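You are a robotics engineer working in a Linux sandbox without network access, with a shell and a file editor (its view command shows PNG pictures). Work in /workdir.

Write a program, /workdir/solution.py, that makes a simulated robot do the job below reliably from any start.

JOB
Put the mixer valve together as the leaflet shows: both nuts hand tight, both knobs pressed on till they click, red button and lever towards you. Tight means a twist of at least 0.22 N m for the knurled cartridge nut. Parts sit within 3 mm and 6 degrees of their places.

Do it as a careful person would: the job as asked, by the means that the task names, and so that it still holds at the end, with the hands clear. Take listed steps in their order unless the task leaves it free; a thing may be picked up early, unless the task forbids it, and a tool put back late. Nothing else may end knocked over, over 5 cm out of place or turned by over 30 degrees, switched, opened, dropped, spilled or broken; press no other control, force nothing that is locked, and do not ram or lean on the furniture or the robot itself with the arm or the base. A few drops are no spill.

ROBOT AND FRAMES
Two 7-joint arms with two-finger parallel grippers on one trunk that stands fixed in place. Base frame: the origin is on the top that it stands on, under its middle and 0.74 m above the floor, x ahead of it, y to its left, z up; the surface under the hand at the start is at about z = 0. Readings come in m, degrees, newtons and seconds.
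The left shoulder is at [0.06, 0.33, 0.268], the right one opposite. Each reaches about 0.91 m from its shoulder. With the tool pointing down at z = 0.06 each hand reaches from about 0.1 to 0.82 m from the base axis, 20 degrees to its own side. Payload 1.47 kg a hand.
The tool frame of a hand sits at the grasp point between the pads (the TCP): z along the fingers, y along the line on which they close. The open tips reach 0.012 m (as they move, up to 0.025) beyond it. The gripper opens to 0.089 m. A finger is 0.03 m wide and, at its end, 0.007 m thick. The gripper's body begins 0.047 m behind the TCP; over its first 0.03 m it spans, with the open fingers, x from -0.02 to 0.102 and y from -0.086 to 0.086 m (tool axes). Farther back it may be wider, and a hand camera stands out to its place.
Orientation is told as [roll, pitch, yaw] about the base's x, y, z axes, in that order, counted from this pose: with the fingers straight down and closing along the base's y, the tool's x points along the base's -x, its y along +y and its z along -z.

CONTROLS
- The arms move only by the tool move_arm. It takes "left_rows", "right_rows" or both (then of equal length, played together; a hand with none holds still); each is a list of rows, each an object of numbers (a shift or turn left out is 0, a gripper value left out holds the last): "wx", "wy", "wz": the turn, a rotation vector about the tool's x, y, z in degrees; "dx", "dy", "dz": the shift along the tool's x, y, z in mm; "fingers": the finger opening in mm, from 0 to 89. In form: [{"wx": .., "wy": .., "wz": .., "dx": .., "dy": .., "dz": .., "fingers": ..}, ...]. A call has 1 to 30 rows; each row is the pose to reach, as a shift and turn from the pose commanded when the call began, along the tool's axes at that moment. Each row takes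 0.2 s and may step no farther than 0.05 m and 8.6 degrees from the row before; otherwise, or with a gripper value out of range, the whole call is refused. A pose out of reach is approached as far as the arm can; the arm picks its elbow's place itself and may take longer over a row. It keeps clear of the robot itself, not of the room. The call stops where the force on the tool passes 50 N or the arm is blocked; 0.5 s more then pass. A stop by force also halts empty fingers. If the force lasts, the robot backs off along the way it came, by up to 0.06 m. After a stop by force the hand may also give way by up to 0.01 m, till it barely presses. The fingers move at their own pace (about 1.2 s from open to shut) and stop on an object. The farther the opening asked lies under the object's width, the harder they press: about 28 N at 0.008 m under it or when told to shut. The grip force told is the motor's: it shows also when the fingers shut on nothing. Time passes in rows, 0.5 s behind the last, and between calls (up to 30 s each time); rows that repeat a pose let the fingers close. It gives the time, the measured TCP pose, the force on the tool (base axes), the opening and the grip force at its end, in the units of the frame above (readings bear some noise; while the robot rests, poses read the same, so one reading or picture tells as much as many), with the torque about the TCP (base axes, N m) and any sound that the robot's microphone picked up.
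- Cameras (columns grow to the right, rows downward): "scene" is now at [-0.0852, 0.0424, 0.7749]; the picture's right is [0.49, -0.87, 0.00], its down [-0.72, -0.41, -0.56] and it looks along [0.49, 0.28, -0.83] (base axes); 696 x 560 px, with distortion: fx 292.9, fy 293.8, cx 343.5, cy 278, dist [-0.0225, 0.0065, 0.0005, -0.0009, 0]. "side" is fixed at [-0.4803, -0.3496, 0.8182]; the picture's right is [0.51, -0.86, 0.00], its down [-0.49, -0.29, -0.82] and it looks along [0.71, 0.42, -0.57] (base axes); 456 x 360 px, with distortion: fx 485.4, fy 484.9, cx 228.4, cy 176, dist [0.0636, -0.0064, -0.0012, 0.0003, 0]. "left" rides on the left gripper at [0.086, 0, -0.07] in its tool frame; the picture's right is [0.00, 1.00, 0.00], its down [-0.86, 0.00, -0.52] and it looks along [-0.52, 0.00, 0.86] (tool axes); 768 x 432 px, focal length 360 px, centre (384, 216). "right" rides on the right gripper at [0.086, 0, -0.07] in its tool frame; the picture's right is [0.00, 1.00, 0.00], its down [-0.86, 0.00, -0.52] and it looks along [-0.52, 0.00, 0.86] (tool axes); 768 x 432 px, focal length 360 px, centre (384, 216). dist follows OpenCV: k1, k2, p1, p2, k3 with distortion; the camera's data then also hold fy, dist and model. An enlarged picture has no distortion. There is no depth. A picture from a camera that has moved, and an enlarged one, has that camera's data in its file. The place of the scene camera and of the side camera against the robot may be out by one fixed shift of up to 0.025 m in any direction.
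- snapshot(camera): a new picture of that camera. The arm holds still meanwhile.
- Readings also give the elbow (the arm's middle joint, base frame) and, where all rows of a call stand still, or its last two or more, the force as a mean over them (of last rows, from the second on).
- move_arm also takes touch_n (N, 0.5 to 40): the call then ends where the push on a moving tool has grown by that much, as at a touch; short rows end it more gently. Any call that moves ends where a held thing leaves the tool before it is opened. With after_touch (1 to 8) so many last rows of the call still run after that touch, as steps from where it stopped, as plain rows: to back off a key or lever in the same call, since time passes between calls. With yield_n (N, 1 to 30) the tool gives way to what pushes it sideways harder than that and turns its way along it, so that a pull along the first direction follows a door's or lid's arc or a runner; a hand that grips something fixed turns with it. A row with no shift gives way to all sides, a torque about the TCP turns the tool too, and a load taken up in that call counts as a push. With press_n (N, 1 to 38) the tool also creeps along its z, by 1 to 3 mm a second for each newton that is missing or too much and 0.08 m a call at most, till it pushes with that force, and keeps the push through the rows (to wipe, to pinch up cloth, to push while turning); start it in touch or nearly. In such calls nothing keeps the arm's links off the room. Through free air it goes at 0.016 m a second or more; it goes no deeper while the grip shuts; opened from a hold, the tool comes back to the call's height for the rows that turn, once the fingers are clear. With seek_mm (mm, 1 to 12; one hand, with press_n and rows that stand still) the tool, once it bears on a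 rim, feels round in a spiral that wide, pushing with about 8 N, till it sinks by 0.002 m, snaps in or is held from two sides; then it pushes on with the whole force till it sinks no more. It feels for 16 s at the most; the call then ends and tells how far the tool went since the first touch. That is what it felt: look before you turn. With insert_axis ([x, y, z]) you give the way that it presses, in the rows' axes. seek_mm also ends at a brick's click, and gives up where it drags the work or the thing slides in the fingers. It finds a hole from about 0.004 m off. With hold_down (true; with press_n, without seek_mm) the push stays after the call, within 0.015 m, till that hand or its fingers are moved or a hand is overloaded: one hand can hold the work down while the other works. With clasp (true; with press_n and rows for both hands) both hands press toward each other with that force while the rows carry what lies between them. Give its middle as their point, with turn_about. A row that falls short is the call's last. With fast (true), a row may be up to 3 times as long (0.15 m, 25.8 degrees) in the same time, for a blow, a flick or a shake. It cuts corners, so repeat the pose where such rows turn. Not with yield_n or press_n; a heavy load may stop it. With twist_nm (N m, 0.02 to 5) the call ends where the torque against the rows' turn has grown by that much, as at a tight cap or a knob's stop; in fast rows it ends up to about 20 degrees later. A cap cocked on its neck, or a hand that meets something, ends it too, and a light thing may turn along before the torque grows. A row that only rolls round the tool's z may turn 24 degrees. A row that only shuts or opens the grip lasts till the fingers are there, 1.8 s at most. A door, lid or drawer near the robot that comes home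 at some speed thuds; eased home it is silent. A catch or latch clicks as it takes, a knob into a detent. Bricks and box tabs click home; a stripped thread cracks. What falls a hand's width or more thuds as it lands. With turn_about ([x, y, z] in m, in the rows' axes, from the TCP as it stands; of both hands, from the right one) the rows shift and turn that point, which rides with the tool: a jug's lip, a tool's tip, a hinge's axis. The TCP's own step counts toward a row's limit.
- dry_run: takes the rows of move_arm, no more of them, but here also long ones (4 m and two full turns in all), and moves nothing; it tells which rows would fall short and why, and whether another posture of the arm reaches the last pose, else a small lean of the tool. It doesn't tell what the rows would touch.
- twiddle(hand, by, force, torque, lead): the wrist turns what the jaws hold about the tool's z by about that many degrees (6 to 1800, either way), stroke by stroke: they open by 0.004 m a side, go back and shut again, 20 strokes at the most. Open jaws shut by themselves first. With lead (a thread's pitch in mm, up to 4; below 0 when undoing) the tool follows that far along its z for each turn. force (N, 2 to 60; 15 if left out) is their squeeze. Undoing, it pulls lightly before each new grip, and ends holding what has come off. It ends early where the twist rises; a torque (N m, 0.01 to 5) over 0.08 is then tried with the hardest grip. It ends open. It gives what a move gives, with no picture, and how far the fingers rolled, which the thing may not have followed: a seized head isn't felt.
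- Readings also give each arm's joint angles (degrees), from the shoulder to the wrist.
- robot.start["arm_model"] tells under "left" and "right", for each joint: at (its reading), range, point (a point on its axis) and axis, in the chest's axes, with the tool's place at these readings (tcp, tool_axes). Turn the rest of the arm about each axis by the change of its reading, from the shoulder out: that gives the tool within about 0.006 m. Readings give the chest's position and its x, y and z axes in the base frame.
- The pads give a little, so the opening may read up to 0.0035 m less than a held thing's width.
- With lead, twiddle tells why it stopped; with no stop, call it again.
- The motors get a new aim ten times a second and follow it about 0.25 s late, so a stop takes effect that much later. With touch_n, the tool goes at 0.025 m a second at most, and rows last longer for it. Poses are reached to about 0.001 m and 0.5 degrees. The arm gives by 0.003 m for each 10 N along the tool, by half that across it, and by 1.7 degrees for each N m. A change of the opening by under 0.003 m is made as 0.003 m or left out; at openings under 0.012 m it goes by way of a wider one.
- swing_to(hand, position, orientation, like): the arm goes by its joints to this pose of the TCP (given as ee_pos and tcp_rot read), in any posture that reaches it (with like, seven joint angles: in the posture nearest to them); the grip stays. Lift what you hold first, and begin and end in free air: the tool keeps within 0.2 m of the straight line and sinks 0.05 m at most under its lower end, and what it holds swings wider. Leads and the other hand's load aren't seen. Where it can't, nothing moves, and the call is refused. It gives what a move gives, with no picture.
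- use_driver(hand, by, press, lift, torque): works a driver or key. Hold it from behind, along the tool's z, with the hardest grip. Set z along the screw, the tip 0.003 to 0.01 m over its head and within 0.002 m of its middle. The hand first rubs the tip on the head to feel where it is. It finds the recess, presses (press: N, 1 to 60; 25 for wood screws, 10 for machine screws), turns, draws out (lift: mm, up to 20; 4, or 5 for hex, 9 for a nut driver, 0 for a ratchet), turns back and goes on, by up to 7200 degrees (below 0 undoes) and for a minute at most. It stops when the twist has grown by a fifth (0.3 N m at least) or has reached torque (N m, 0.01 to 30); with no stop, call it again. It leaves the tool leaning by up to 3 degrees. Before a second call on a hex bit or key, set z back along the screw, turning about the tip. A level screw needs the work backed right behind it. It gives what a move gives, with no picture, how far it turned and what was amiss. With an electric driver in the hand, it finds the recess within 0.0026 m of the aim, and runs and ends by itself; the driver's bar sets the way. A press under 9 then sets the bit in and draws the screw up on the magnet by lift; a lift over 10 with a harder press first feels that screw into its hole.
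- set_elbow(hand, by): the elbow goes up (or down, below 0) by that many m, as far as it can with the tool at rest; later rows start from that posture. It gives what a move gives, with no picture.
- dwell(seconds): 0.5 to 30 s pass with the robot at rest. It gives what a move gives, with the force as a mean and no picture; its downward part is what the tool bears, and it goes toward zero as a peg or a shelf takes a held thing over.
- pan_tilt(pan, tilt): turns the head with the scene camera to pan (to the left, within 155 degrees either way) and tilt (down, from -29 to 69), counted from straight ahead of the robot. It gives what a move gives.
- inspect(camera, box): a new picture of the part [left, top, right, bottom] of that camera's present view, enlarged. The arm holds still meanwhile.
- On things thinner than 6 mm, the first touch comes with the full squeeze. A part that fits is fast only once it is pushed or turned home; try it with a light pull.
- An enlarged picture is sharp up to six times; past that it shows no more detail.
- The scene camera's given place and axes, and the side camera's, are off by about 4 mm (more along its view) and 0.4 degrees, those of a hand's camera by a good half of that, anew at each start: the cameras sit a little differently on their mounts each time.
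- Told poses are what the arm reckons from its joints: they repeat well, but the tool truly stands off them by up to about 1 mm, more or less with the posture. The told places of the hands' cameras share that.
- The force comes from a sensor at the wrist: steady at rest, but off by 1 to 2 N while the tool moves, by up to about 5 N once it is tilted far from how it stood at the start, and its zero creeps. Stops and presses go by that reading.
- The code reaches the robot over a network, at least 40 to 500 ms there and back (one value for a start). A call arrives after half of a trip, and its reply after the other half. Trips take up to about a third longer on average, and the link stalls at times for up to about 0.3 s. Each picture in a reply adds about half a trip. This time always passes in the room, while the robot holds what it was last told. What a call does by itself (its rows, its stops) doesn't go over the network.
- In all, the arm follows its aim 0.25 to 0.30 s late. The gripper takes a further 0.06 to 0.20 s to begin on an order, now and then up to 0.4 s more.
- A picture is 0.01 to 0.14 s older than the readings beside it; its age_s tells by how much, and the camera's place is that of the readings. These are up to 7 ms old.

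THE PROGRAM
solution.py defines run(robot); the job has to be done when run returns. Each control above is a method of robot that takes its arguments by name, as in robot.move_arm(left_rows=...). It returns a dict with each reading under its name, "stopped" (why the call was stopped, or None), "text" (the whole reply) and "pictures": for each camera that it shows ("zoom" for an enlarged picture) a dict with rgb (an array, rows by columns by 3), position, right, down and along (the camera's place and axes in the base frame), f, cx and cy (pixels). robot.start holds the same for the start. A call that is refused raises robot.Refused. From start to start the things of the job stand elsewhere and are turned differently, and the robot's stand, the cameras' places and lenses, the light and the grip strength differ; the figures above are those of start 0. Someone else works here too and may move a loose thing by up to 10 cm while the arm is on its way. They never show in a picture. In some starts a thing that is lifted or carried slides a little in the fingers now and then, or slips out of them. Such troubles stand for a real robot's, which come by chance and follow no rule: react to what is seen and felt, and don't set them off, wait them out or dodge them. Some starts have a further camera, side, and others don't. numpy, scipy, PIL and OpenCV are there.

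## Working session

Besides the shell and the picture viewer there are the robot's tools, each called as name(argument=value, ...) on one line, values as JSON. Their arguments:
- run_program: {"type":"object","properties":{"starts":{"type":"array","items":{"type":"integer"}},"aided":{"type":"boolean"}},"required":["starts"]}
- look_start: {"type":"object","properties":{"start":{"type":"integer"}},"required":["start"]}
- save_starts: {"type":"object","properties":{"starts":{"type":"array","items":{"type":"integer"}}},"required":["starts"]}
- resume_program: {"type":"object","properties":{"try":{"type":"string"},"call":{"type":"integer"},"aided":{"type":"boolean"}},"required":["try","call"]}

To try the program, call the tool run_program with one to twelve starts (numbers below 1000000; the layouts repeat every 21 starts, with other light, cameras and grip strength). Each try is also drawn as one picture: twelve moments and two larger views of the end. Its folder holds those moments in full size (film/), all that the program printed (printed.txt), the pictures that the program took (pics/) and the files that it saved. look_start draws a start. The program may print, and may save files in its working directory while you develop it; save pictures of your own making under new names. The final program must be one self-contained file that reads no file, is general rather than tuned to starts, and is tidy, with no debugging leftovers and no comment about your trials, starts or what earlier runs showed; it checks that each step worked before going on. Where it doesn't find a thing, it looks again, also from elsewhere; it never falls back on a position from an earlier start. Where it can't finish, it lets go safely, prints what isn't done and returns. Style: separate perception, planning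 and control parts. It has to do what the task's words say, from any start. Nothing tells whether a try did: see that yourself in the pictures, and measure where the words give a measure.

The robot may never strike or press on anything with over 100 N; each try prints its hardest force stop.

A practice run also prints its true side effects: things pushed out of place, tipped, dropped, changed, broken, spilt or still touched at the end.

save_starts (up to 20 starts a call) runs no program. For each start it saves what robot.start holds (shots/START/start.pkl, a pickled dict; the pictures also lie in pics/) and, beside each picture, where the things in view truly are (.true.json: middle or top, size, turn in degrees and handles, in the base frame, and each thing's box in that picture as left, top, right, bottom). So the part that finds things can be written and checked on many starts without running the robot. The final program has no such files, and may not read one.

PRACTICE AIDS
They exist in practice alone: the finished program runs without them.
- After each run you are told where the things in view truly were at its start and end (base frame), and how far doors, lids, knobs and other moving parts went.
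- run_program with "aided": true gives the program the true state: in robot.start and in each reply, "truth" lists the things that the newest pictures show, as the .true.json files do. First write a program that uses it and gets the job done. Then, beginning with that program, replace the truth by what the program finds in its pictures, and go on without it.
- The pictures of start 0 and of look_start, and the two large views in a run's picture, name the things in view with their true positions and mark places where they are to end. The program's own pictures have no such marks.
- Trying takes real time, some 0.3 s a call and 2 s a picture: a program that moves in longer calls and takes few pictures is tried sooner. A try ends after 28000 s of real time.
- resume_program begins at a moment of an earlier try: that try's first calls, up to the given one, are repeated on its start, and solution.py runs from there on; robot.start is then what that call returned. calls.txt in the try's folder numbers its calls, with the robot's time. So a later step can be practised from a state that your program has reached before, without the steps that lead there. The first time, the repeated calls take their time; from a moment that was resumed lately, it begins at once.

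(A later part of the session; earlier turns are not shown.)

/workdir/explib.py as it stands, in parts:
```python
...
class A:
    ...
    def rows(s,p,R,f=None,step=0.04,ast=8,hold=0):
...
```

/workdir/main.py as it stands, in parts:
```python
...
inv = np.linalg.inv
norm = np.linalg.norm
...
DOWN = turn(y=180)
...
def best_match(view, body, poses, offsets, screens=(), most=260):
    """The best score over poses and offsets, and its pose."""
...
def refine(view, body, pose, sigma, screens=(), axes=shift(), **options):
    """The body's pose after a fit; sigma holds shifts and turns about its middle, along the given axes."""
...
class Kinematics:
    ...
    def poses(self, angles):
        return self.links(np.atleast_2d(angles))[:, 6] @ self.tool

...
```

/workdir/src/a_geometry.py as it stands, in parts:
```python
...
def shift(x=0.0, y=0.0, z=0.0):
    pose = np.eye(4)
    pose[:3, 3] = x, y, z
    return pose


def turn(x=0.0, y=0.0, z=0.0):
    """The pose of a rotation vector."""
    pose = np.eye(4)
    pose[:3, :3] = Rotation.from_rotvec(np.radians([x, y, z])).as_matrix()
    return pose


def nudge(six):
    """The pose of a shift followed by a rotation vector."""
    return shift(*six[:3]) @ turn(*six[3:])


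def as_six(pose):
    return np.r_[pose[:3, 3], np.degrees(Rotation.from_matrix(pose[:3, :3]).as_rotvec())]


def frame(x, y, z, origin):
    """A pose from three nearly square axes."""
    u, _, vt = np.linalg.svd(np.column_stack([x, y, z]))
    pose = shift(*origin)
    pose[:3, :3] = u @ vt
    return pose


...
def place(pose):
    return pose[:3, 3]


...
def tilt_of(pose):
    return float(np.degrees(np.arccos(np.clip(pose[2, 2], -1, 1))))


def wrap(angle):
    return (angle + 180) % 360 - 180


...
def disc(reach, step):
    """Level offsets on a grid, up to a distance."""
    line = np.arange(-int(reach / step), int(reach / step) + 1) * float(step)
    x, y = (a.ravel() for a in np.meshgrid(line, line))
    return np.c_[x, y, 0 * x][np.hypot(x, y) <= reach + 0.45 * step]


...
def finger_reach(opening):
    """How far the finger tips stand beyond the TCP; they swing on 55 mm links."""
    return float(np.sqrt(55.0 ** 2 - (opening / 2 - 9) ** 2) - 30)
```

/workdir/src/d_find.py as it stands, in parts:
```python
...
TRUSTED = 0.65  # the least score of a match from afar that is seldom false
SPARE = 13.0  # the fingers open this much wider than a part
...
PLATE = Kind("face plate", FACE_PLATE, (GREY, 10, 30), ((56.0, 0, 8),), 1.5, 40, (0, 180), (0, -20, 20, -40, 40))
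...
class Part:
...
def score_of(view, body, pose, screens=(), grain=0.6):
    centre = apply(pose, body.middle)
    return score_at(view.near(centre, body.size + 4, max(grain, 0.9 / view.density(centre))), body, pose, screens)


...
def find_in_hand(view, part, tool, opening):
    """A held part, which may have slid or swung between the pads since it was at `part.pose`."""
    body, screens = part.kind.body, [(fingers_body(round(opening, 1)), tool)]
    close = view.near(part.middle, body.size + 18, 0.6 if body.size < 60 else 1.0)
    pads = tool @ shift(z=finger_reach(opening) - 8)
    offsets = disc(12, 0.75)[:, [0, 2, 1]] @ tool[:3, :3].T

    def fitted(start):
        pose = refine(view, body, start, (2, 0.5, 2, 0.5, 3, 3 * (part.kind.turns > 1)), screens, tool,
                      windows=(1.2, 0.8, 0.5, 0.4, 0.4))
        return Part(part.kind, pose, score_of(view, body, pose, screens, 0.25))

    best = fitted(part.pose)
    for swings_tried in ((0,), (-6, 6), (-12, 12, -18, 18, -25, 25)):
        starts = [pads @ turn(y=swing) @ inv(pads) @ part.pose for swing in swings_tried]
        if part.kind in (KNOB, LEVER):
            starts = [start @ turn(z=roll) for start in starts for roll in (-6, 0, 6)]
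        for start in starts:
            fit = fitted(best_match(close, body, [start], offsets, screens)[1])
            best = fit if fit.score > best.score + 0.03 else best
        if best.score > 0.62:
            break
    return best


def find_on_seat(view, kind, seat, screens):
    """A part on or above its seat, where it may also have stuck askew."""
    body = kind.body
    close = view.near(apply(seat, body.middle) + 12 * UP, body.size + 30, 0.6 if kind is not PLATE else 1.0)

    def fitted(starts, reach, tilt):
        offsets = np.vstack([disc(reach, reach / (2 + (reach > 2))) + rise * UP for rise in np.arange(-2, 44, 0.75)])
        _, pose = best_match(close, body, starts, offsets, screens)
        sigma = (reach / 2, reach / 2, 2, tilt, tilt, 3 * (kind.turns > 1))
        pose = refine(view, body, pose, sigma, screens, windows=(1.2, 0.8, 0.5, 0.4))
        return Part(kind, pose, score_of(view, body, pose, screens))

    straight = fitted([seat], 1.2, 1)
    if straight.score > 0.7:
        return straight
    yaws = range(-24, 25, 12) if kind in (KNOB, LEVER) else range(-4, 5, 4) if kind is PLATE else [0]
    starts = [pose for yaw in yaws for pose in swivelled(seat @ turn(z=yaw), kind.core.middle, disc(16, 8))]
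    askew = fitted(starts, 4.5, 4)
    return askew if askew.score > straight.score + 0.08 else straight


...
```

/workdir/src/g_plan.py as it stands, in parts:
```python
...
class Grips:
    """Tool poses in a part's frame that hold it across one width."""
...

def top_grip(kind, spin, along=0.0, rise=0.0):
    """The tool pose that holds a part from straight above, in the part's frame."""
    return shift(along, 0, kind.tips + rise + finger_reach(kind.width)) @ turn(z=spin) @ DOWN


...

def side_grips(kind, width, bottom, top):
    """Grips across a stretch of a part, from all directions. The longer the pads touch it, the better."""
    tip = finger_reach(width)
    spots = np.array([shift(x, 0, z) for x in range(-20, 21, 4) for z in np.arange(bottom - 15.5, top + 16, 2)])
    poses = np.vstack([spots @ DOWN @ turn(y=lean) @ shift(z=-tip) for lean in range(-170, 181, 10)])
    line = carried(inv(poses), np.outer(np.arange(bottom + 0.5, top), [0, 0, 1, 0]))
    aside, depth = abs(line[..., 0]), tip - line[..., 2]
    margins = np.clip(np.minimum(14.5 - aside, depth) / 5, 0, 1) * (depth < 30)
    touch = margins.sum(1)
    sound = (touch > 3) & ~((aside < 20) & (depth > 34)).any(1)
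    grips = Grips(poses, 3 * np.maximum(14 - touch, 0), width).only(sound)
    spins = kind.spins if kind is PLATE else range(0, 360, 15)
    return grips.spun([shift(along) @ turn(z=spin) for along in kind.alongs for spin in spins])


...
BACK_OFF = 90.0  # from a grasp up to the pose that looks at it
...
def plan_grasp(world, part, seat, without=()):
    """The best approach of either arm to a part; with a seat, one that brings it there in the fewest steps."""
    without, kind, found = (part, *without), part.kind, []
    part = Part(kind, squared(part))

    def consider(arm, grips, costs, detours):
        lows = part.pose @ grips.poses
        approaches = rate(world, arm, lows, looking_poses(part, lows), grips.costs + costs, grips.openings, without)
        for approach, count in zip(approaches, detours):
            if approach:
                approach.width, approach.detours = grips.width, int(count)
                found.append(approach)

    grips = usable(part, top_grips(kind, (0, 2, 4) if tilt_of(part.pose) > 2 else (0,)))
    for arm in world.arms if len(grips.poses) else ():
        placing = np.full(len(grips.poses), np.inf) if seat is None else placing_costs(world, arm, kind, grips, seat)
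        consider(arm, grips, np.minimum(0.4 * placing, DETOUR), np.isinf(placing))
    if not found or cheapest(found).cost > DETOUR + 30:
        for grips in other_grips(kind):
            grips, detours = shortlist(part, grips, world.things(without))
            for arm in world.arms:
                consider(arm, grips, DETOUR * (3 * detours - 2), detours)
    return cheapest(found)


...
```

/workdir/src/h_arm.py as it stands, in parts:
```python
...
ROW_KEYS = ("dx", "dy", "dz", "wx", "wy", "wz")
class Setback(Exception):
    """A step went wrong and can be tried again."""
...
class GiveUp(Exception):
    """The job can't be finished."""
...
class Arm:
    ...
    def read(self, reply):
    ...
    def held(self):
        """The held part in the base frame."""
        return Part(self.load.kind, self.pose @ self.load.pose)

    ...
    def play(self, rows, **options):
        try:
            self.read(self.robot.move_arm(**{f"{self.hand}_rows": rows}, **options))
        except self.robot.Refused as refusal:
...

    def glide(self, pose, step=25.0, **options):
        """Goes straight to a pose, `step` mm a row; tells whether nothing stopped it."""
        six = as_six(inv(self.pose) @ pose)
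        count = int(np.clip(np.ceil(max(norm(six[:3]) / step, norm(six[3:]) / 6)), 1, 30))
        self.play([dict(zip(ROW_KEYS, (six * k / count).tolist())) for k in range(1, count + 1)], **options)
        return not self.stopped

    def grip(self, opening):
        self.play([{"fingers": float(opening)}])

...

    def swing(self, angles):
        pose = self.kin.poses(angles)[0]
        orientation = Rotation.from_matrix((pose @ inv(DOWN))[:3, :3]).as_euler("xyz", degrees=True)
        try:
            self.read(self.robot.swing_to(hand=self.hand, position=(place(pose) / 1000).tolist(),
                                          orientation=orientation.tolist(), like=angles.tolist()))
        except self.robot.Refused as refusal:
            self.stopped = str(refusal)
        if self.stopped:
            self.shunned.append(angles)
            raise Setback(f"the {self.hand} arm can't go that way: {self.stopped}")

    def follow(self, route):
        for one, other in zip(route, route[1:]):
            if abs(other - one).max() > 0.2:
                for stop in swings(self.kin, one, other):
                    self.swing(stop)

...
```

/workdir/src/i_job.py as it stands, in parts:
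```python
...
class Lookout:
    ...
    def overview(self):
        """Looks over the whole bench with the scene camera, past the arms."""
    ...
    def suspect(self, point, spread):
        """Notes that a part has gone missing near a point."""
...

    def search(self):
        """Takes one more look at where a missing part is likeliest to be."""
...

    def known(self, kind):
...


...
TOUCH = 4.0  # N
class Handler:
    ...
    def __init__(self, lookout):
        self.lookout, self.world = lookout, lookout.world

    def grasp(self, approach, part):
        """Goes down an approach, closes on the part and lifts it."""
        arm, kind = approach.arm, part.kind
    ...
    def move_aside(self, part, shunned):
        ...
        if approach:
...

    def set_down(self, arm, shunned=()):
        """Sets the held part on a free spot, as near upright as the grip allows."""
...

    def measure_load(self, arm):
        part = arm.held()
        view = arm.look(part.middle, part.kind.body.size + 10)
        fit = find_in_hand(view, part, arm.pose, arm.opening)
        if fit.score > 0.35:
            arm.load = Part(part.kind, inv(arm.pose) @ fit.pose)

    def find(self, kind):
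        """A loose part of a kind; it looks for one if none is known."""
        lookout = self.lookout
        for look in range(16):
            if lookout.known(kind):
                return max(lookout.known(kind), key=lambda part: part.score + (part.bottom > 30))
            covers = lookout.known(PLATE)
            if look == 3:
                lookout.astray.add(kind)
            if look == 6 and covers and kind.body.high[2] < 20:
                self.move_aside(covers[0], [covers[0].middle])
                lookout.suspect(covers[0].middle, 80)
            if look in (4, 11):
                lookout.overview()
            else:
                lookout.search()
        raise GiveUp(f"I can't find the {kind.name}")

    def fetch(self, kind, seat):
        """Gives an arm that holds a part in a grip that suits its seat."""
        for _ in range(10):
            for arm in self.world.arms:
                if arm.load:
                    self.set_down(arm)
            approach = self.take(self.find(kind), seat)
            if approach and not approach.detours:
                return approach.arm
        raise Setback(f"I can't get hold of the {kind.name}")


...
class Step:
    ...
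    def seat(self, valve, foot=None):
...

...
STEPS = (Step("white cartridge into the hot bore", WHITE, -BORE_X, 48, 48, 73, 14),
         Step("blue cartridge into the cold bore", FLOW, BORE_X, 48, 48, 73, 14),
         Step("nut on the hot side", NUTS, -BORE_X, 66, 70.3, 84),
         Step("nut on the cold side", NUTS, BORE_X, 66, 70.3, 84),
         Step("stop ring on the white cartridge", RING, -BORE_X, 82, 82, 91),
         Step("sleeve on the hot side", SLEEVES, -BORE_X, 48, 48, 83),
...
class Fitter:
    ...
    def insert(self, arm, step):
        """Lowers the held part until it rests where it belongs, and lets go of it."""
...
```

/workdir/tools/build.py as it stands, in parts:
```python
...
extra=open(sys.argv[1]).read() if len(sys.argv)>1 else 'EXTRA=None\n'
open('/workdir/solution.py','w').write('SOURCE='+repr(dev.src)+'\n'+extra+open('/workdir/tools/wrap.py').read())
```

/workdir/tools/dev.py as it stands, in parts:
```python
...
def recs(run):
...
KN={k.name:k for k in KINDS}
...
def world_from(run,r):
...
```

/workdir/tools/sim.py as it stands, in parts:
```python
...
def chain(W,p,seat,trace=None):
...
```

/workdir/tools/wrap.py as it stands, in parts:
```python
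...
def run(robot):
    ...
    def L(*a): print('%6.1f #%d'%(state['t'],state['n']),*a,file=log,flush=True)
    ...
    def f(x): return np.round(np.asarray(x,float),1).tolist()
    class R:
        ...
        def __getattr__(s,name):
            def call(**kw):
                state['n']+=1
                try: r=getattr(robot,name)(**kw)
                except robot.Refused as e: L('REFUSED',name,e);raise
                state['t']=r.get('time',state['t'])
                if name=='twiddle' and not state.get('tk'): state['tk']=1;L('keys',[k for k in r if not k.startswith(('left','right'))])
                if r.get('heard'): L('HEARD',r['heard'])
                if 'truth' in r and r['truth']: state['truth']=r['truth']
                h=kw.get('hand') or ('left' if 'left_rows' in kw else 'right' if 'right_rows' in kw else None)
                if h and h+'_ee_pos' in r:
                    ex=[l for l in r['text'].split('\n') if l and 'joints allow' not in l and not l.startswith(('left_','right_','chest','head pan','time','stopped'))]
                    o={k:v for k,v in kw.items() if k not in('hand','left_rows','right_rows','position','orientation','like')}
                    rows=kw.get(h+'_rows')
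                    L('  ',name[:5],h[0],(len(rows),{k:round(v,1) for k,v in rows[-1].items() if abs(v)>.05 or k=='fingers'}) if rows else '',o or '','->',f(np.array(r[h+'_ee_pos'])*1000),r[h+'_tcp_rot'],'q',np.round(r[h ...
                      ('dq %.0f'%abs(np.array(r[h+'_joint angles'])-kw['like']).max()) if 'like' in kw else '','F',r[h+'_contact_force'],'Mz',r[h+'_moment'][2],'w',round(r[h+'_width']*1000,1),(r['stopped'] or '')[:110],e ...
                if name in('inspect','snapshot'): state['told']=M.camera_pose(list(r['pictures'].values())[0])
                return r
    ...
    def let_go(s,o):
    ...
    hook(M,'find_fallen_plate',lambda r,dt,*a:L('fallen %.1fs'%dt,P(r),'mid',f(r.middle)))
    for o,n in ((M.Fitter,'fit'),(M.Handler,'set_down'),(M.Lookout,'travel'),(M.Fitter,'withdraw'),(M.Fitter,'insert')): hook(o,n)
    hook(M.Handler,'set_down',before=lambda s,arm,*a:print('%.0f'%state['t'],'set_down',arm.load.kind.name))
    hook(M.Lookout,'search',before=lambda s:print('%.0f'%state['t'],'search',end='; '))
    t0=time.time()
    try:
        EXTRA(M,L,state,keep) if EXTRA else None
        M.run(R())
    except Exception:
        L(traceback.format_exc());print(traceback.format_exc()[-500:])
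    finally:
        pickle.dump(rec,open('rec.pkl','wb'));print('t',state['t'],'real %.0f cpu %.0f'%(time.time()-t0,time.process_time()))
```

```bash
cd /workdir; python3 - <<'E'
p='src/h_arm.py';s=open(p).read()
a=s.index('    def glide(');b=s.index('    def grip(')
s=s[:a]+'''    def play_poses(self, poses, **options):
        self.play([dict(zip(ROW_KEYS, as_six(inv(self.pose) @ pose).tolist())) for pose in poses], **options)
        return not self.stopped

    def glide(self, pose, step=25.0, **options):
        """Goes straight to a pose, `step` mm a row; tells whether nothing stopped it."""
        six = as_six(inv(self.pose) @ pose)
        count = int(np.clip(np.ceil(max(norm(six[:3]) / step, norm(six[3:]) / 6)), 1, 30))
        return self.play_poses([self.pose @ nudge(six * k / count) for k in range(1, count + 1)], **options)

'''+s[b:]
a=s.index('    def swing(');b=s.index('    def follow(')
s=s[:a]+'''    def swing(self, angles):
        """Goes to a posture by the joints; where that is refused, as next to the other arm, by short rows."""
        pose = self.kin.poses(angles)[0]
        orientation = Rotation.from_matrix((pose @ inv(DOWN))[:3, :3]).as_euler("xyz", degrees=True)
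        try:
            self.read(self.robot.swing_to(hand=self.hand, position=(place(pose) / 1000).tolist(),
                                          orientation=orientation.tolist(), like=angles.tolist()))
        except self.robot.Refused:
            way = self.kin.poses(np.linspace(self.angles, angles, 3 + int(abs(angles - self.angles).sum() / 4))[1:])
            for first in range(0, len(way), 10):
                if not self.play_poses(way[first:first + 10]) or norm(place(self.pose - way[:first + 10][-1])) > 12:
                    break
        if self.stopped or norm(place(self.pose - pose)) > 12:
            self.shunned.append(angles)
            raise Setback(f"the {self.hand} arm can't go that way")

'''+s[b:]
open(p,'w').write(s)

p='src/g_plan.py';s=open(p).read()
a=s.index('def top_grip(');b=s.index('def side_grips')
s=s[:a]+'''def top_grip(kind, spin, along=0.0, rise=0.0, roll=0.0):
    """The tool pose that holds a part from above, in the part's frame."""
    return shift(along, 0, kind.tips + rise) @ turn(x=roll) @ shift(z=finger_reach(kind.width)) @ turn(z=spin) @ DOWN


def top_grips(kind, leaning):
    """The grips in which a part can go onto the valve; there are more for one that leans."""
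    rises, rolls = (0, 2, 4) if leaning else (0,), (0, -6, 6) if leaning and kind is PLATE else (0,)
    choices = np.array(list(itertools.product(kind.spins, kind.alongs, rises, rolls)))
    spin, along, rise, roll = choices.T
    costs = 0.3 * abs(along) + 3 * rise + 3 * abs(roll) + 0.1 * abs(wrap(2 * (spin - kind.spins[0]))) * (kind.turns > 1)
    return Grips(np.array([top_grip(kind, *choice) for choice in choices]), costs, kind.width)


'''+s[b:]
s=s.replace("top_grips(kind, (0, 2, 4) if tilt_of(part.pose) > 2 else (0,))","top_grips(kind, tilt_of(part.pose) > 2)")
open(p,'w').write(s)

p='src/d_find.py';s=open(p).read()
a=s.index('    def fitted(start):\n        pose = refine(view, body, start, (2, 0.5');b=s.index('def find_on_seat')
s=s[:a]+'''    sigma = (2, 0.5, 2, 3 if part.kind is PLATE else 0.5, 3, 3 * (part.kind.turns > 1))
    wobbles = np.outer((0, -1, 1), (5, 0, 0) if part.kind is PLATE else (0, 0, 6))[:3 if part.kind.turns > 1 else 1]

    def fitted(start):
        pose = refine(view, body, start, sigma, screens, tool, windows=(1.2, 0.8, 0.5, 0.4, 0.4))
        return Part(part.kind, pose, score_of(view, body, pose, screens, 0.25))

    best = fitted(part.pose)
    for swings_tried in ((0,), (-6, 6), (-12, 12, -18, 18, -25, 25)):
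        for swing, wobble in itertools.product(swings_tried, wobbles):
            start = pads @ turn(y=swing) @ inv(pads) @ part.pose @ turn(*wobble)
            fit = fitted(best_match(close, body, [start], offsets, screens)[1])
            best = fit if fit.score > best.score + 0.03 else best
        if best.score > 0.62:
            break
    return best


'''+s[b:]
s=s.replace("    offsets = disc(12, 0.75)[:, [0, 2, 1]] @ tool[:3, :3].T\n\n    sigma","    offsets = disc(12, 0.75)[:, [0, 2, 1]] @ tool[:3, :3].T\n    sigma")
open(p,'w').write(s)

p='src/i_job.py';s=open(p).read()
a=s.index('    def find(self, kind):');b=s.index('    def fetch(')
s=s[:a]+'''    def find(self, kind):
        """A loose part of a kind. The longer it has to look for one, the weaker a match it follows up."""
        lookout = self.lookout
        for doubt in itertools.count():
            part = max(lookout.known(kind), key=lambda p: p.score + (p.bottom > 30 and p.score > TRUSTED), default=None)
            if part and part.score > TRUSTED - 0.07 * doubt:
                return part
            self.looks += 1
            if self.looks > 36:
                raise GiveUp(f"I can't find the {kind.name}")
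            if self.looks > 5:
                lookout.astray.add(kind)
            if self.looks == 14 and kind is not PLATE and lookout.known(PLATE):  # it may lie under or on the plate
                plate = lookout.known(PLATE)[0]
                self.move_aside(plate, [plate.middle])
                lookout.suspect(plate.middle, 80)
            if self.looks % 7 == 3:
                lookout.overview()
            else:
                lookout.search()

'''+s[b:]
s=s.replace('''        self.lookout, self.world = lookout, lookout.world

    def grasp(''','''        self.lookout, self.world = lookout, lookout.world
        self.looks = 0  # spent on searching since a part was last taken

    def grasp(''')
s=s.replace('''            if approach and not approach.detours:
                return approach.arm
''','''            if approach and not approach.detours:
                self.looks = 0
                return approach.arm
''')
s=s.replace('''    def measure_load(self, arm):''','''    def put_away(self, arm):
        """Gets rid of the held part: on a free spot, or else on what is under the hand."""
        try:
            self.set_down(arm)
        except Setback:
            if arm.load:
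                arm.glide(shift(z=-arm.held().bottom - 5) @ arm.pose, 8, touch_n=TOUCH)
                arm.let_go(arm.span + SPARE)
                arm.glide(shift(z=BACK_OFF) @ arm.pose, 12)

    def measure_load(self, arm):''')
s=s.replace('''                if arm.load:
                    self.handler.set_down(arm)
                self.lookout.park''','''                if arm.load:
                    self.handler.put_away(arm)
                self.lookout.park''')
open(p,'w').write(s)
p='tools/wrap.py';s=open(p).read()
s=s.replace("                state['n']+=1\n","                state['n']+=1\n                if time.time()-t0>2700: raise KeyboardInterrupt\n")
s=s.replace("    except Exception:\n        L(traceback","    except KeyboardInterrupt: print('DEV CUT')\n    except Exception:\n        L(traceback")
open(p,'w').write(s)
E
python3 tools/build.py; python3 - <<'E'
import sys;sys.path.insert(0,'/workdir/tools')
from sim import *
R=recs('019_start101');o=[r for r in R if r['tag']=='observe' and r['n']<=194][-1];f=[r for r in R if r['tag']=='refind' and r['n']==194][0]
W=world_from('019_start101',o);p=Part(PLATE,f['pose'],.9);W.loose=[x for x in W.loose if x.kind is not PLATE]+[p]
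print(chain(W,p,STEPS[7].seat(W.valve)))
for run in ('019_start100','019_start102','019_start103','019_start104','019_start105'):
  for r in recs(run):
    if r['tag']=='hand' and r['kind'] in('face plate',):
        t=time.time();f=find_in_hand(r['view'],Part(KN[r['kind']],r['start']),r['tool'],r['opening']);print(run,r['kind'],'%.2f %.2f'%(f.score,r['score']),as_six(inv(r['pose'])@f.pose),'%.1fs'%(time.time()-t))
E
grep -h "face plate" runs/019*/log.txt | grep "on seat\|let go\|in hand" | cut -c1-150
```

```text
(' [t17 r r522 c68 w56 lean11 q3 0 q5 -13 q6 46 0.4s]', 0)
019_start100 face plate 0.74 0.75 [-0.01  0.01  0.03 -0.29  0.03  0.02] 0.4s
019_start102 face plate 0.43 0.43 [-0.   -0.   -0.    0.05 -0.    0.  ] 2.6s
019_start103 face plate 0.75 0.73 [ 0.01  0.02 -0.01 -0.29 -0.    0.01] 0.3s
019_start104 face plate 0.42 0.42 [ 0.03  0.01  0.03 -0.28 -0.   -0.  ] 2.3s
019_start105 face plate 0.61 0.61 [ 0.    0.01  0.   -0.33  0.01 -0.01] 2.4s
 531.1 #204 in hand 0.2s face plate 0.75 change [-0.28  0.14 -0.35] [ 0.14  0.1  -0.2 ] hold [-0.13  0.14 23.03]
 539.5 #207 let go face plate 0.00 [396.3, 141.0, 68.3] y-134.7 t0.4 bottom 68.0
 542.8 #210 on seat face plate 0.87 [-0.77  0.58  0.79 -0.31  0.41  0.08]
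 582.1 #237 in hand 0.9s face plate 0.43 change [ 0.29 -0.13 -0.53] [0.04 0.09 0.18] hold [-0.14 -0.12 22.97]
 590.3 #240 let go face plate 0.00 [325.5, 140.7, 68.3] y-134.9 t0.4 bottom 68.0
 593.3 #243 on seat face plate 0.87 [ 0.26  0.59  1.37 -0.26 -0.19  0.43]
 503.1 #188 in hand 0.1s face plate 0.73 change [-0.11  0.3  -0.08] [0.31 0.21 0.1 ] hold [-0.3   0.3  23.05]
 510.6 #191 let go face plate 0.00 [396.3, 140.9, 68.5] y-135.1 t0.2 bottom 68.1
 514.3 #194 on seat face plate 0.83 [-0.73  0.36  1.59 -0.56  0.65 -0.21]
 484.3 #193 in hand 0.8s face plate 0.42 change [-2.03 -0.02  5.16] [-0.19 -4.3   0.16] hold [-2.92 -0.04 27.83]
 491.9 #196 let go face plate 0.00 [395.9, 142.2, 67.3] y-134.8 t0.2 bottom 67.0
 494.9 #199 on seat face plate 0.82 [ 0.54 -0.7   1.39  0.14 -0.82  0.45]
 475.1 #198 in hand 0.7s face plate 0.61 change [ 0.47 -0.06  0.68] [-0.22 -0.19  0.3 ] hold [-0.14 -0.06 23.52]
 482.8 #201 let go face plate 0.00 [396.5, 141.0, 68.0] y-135.1 t0.3 bottom 67.6
 485.8 #204 on seat face plate 0.74 [-0.8   0.37  0.84 -0.35 -0.01  0.18]
```

```bash
cd /workdir; ls; wc -l src/*.py main.py solution.py; ls runs 2>/dev/null | tail
```

```text
__pycache__
explib.py
main.py
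pics
runs
shots
solution.py
src
start0
tools
valves.pkl
   110 src/a_geometry.py
   261 src/b_shapes.py
   233 src/c_vision.py
   415 src/d_find.py
   126 src/e_kin.py
   219 src/f_world.py
   343 src/g_plan.py
   141 src/h_arm.py
   574 src/i_job.py
  2430 main.py
   103 solution.py
  4955 total
018_start33
018_start35
018_start37
018_start41
019_start100
019_start101
019_start102
019_start103
019_start104
019_start105
```

run_program(starts=[122,125,106,107,108,109])

```text
start 122: the program ran to its end; ended at 1203 s after 635 calls; force stops 0; side effects: none; picture: runs/020_start122/film.png
truly, at the start (base frame, m): white thermostatic cartridge middle [0.108, -0.136, 0.031], turned 18.0 degrees; chrome sleeve middle [0.42, 0.292, 0.023], turned 45.0 degrees; blue flow cartridge middle [0.37, 0.265, 0.031], turned -76.0 degrees; chrome sleeve middle [0.3, 0.003, 0.023], turned 144.0 degrees; red stop ring middle [0.441, 0.143, 0.005], turned 122.0 degrees; chrome face plate middle [0.173, 0.197, 0.012], turned 53.0 degrees; knurled cartridge nut middle [0.108, -0.037, 0.008], turned 179.0 degrees; temperature knob middle [0.531, 0.276, 0.015], turned -90.0 degrees; knurled cartridge nut middle [0.222, -0.204, 0.008], turned 175.0 degrees; lever knob middle [-0.042, 0.087, 0.015], turned -38.0 degrees; leaflet middle [0.486, -0.051, 0.133], turned -127.0 degrees
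truly, at the end (base frame, m): white thermostatic cartridge middle [0.284, 0.1, 0.079], turned 48.0 degrees; chrome sleeve middle [0.284, 0.1, 0.071], turned -7.0 degrees; blue flow cartridge middle [0.225, 0.041, 0.079], turned -132.0 degrees; chrome sleeve middle [0.225, 0.041, 0.071], turned 134.0 degrees; red stop ring middle [0.284, 0.1, 0.086], turned 136.0 degrees; chrome face plate middle [0.253, 0.071, 0.073], turned -136.0 degrees; knurled cartridge nut middle [0.284, 0.1, 0.074], turned 145.0 degrees; temperature knob middle [0.282, 0.102, 0.109], turned -134.0 degrees; knurled cartridge nut middle [0.225, 0.041, 0.074], turned 161.0 degrees; lever knob middle [-0.042, 0.087, 0.015], turned -38.0 degrees
107 set_down cartridge nut
630 search; 706 fit Setback("the lever knob can't be reached")
752 fit Setback("the lever knob can't be reached")
788 fit Setback("the lever knob can't be reached")
827 fit Setback("the lever knob can't be reached")
862 fit Setback("the lever knob can't be reached")
908 fit Setback("the lever knob can't be reached")
956 fit Setback("the lever knob can't be reached")
1022 fit Setback("the lever knob can't be reached")
1067 fit Setback("the lever knob can't be reached")
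1128 fit Setback("the lever knob can't be reached")
1162 fit Setback("the lever knob can't be reached")
1201 fit Setback("the lever knob can't be reached")
1201 carry_out GiveUp(Setback("the lever knob can't be reached"))
Stopped: the lever knob can't be reached. Not done: lever knob.
t 1203.3 real 2597 cpu 219

start 125: the program ran to its end; ended at 684 s after 256 calls; force stops 0; side effects: none; picture: runs/020_start125/film.png
truly, at the start (base frame, m): white thermostatic cartridge middle [0.266, 0.052, 0.031], turned -79.0 degrees; chrome sleeve middle [0.464, 0.346, 0.023], turned 42.0 degrees; blue flow cartridge middle [0.542, 0.142, 0.031], turned 47.0 degrees; chrome sleeve middle [0.41, 0.028, 0.023], turned 155.0 degrees; red stop ring middle [0.337, 0.191, 0.005], turned 76.0 degrees; chrome face plate middle [0.258, 0.277, 0.011], turned 86.0 degrees; knurled cartridge nut middle [0.624, 0.402, 0.008], turned 47.0 degrees; temperature knob middle [0.515, 0.436, 0.015], turned -38.0 degrees; knurled cartridge nut middle [0.301, -0.041, 0.008], turned -14.0 degrees; lever knob middle [0.129, 0.121, 0.015], turned 33.0 degrees; leaflet middle [0.565, -0.043, 0.133], turned -141.0 degrees
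truly, at the end (base frame, m): white thermostatic cartridge middle [0.426, 0.171, 0.079], turned -94.0 degrees; chrome sleeve middle [0.426, 0.171, 0.071], turned -17.0 degrees; blue flow cartridge middle [0.366, 0.112, 0.079], turned 62.0 degrees; chrome sleeve middle [0.366, 0.111, 0.071], turned 175.0 degrees; red stop ring middle [0.426, 0.171, 0.086], turned 60.0 degrees; chrome face plate middle [0.396, 0.141, 0.073], turned -135.0 degrees; knurled cartridge nut middle [0.366, 0.112, 0.074], turned -16.0 degrees; temperature knob middle [0.424, 0.173, 0.109], turned -140.0 degrees; knurled cartridge nut middle [0.426, 0.171, 0.074], turned -31.0 degrees; lever knob middle [0.357, 0.121, 0.109], turned -136.0 degrees
566 search; The mixer valve is assembled.
t 684.3 real 1284 cpu 39

start 106: the program ran to its end; ended at 809 s after 346 calls; force stops 0; side effects: none; picture: runs/020_start106/film.png
truly, at the start (base frame, m): white thermostatic cartridge middle [0.469, -0.523, 0.031], turned 147.0 degrees; chrome sleeve middle [0.166, -0.073, 0.023], turned -110.0 degrees; blue flow cartridge middle [0.034, -0.072, 0.031], turned -73.0 degrees; chrome sleeve middle [0.656, -0.38, 0.023], turned 143.0 degrees; red stop ring middle [0.321, 0.199, 0.005], turned -31.0 degrees; chrome face plate middle [0.205, -0.367, 0.005], turned -151.0 degrees; knurled cartridge nut middle [0.337, -0.039, 0.008], turned 8.0 degrees; temperature knob middle [0.092, -0.152, 0.015], turned 144.0 degrees; knurled cartridge nut middle [0.361, -0.348, 0.008], turned -97.0 degrees; lever knob middle [0.531, -0.339, 0.015], turned -75.0 degrees; leaflet middle [0.523, 0.001, 0.133], turned -49.0 degrees
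truly, at the end (base frame, m): white thermostatic cartridge middle [0.324, -0.14, 0.079], turned -153.0 degrees; chrome sleeve middle [0.384, -0.2, 0.071], turned -155.0 degrees; blue flow cartridge middle [0.383, -0.2, 0.079], turned -27.0 degrees; chrome sleeve middle [0.324, -0.14, 0.071], turned 158.0 degrees; chrome face plate middle [0.353, -0.17, 0.073], turned -45.0 degrees; knurled cartridge nut middle [0.324, -0.14, 0.074], turned -56.0 degrees; temperature knob middle [0.322, -0.142, 0.109], turned -44.0 degrees; knurled cartridge nut middle [0.383, -0.199, 0.074], turned -82.0 degrees; lever knob middle [0.374, -0.209, 0.109], turned -44.0 degrees
87 fit Setback('the fingers missed the blue cartridge')
87 search; 117 fit Setback('the fingers missed the blue cartridge')
117 search; 315 fit Slipped('the cartridge nut slipped from the fingers')
318 search; 617 travel Slipped('the temperature knob slipped from the fingers')
620 search; 699 set_down temperature knob
The mixer valve is assembled.
t 808.6 real 1716 cpu 129

start 107: the program ran to its end; ended at 614 s after 279 calls; force stops 0; side effects: none; picture: runs/020_start107/film.png
truly, at the start (base frame, m): white thermostatic cartridge middle [0.443, 0.078, 0.031], turned -45.0 degrees; chrome sleeve middle [0.365, 0.336, 0.023], turned 27.0 degrees; blue flow cartridge middle [0.575, 0.209, 0.031], turned -122.0 degrees; chrome sleeve middle [0.217, 0.02, 0.023], turned -15.0 degrees; red stop ring middle [0.138, 0.099, 0.005], turned 35.0 degrees; chrome face plate middle [0.224, 0.328, 0.005], turned -57.0 degrees; knurled cartridge nut middle [0.603, 0.275, 0.008], turned -178.0 degrees; temperature knob middle [0.527, 0.321, 0.015], turned -107.0 degrees; knurled cartridge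 nut middle [0.408, 0.268, 0.008], turned 157.0 degrees; lever knob middle [0.256, 0.126, 0.015], turned 82.0 degrees; leaflet middle [0.561, -0.051, 0.133], turned -143.0 degrees
truly, at the end (base frame, m): white thermostatic cartridge middle [0.426, 0.171, 0.079], turned -45.0 degrees; chrome sleeve middle [0.426, 0.172, 0.071], turned -63.0 degrees; blue flow cartridge middle [0.366, 0.112, 0.079], turned -137.0 degrees; chrome sleeve middle [0.367, 0.112, 0.071], turned 30.0 degrees; red stop ring middle [0.426, 0.171, 0.086], turned 5.0 degrees; chrome face plate middle [0.396, 0.142, 0.073], turned -135.0 degrees; knurled cartridge nut middle [0.366, 0.112, 0.074], turned 134.0 degrees; temperature knob middle [0.424, 0.173, 0.109], turned -135.0 degrees; knurled cartridge nut middle [0.426, 0.171, 0.074], turned 139.0 degrees; lever knob middle [0.357, 0.121, 0.109], turned -134.0 degrees
477 fit Setback("the face plate can't be reached")
477 search; 485 search; The mixer valve is assembled.
t 613.6 real 1279 cpu 42

start 108: the program ran to its end; ended at 654 s after 266 calls; force stops 0; side effects: none; picture: runs/020_start108/film.png
truly, at the start (base frame, m): white thermostatic cartridge middle [0.268, -0.041, 0.031], turned -121.0 degrees; chrome sleeve middle [0.651, 0.284, 0.023], turned -125.0 degrees; blue flow cartridge middle [0.534, 0.505, 0.031], turned -17.0 degrees; chrome sleeve middle [0.254, -0.126, 0.023], turned -19.0 degrees; red stop ring middle [0.36, 0.458, 0.005], turned 32.0 degrees; chrome face plate middle [0.155, 0.221, 0.005], turned 70.0 degrees; knurled cartridge nut middle [0.535, 0.305, 0.008], turned 80.0 degrees; temperature knob middle [0.34, 0.214, 0.015], turned -10.0 degrees; knurled cartridge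 nut middle [0.256, 0.34, 0.008], turned 95.0 degrees; lever knob middle [0.081, 0.08, 0.015], turned 163.0 degrees; leaflet middle [0.528, 0.022, 0.133], turned -133.0 degrees
truly, at the end (base frame, m): white thermostatic cartridge middle [0.426, 0.171, 0.079], turned -76.0 degrees; chrome sleeve middle [0.426, 0.171, 0.071], turned -65.0 degrees; blue flow cartridge middle [0.366, 0.111, 0.079], turned -76.0 degrees; chrome sleeve middle [0.366, 0.112, 0.071], turned 27.0 degrees; red stop ring middle [0.425, 0.171, 0.086], turned -58.0 degrees; chrome face plate middle [0.396, 0.142, 0.073], turned -135.0 degrees; knurled cartridge nut middle [0.366, 0.112, 0.074], turned 124.0 degrees; temperature knob middle [0.424, 0.173, 0.109], turned -133.0 degrees; knurled cartridge nut middle [0.426, 0.171, 0.074], turned 60.0 degrees; lever knob middle [0.357, 0.121, 0.109], turned -134.0 degrees
569 set_down lever knob
The mixer valve is assembled.
t 653.8 real 1344 cpu 70

start 109: the program ran to its end; ended at 758 s after 309 calls; force stops 0; side effects: none; picture: runs/020_start109/film.png
truly, at the start (base frame, m): white thermostatic cartridge middle [0.213, -0.148, 0.031], turned -20.0 degrees; chrome sleeve middle [0.602, 0.237, 0.023], turned 133.0 degrees; blue flow cartridge middle [0.393, 0.026, 0.031], turned -41.0 degrees; chrome sleeve middle [0.158, 0.054, 0.023], turned 27.0 degrees; red stop ring middle [0.618, 0.345, 0.005], turned 157.0 degrees; chrome face plate middle [0.234, 0.232, 0.011], turned -91.0 degrees; knurled cartridge nut middle [0.376, 0.293, 0.008], turned -115.0 degrees; temperature knob middle [0.431, 0.36, 0.015], turned 148.0 degrees; knurled cartridge nut middle [0.149, -0.137, 0.008], turned 56.0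 degrees; lever knob middle [0.105, 0.145, 0.015], turned 164.0 degrees; leaflet middle [0.564, -0.05, 0.133], turned -126.0 degrees
truly, at the end (base frame, m): white thermostatic cartridge middle [0.391, 0.136, 0.079], turned 10.0 degrees; chrome sleeve middle [0.331, 0.077, 0.071], turned 104.0 degrees; blue flow cartridge middle [0.331, 0.076, 0.079], turned -41.0 degrees; chrome sleeve middle [0.391, 0.135, 0.071], turned 75.0 degrees; red stop ring middle [0.391, 0.136, 0.086], turned 65.0 degrees; chrome face plate middle [0.361, 0.105, 0.073], turned -136.0 degrees; knurled cartridge nut middle [0.39, 0.136, 0.074], turned -133.0 degrees; temperature knob middle [0.389, 0.138, 0.109], turned -136.0 degrees; knurled cartridge nut middle [0.331, 0.076, 0.074], turned 72.0 degrees; lever knob middle [0.321, 0.086, 0.109], turned -136.0 degrees
689 insert Setback("the lever knob doesn't go on")
689 set_down lever knob
The mixer valve is assembled.
t 757.9 real 1628 cpu 44
```

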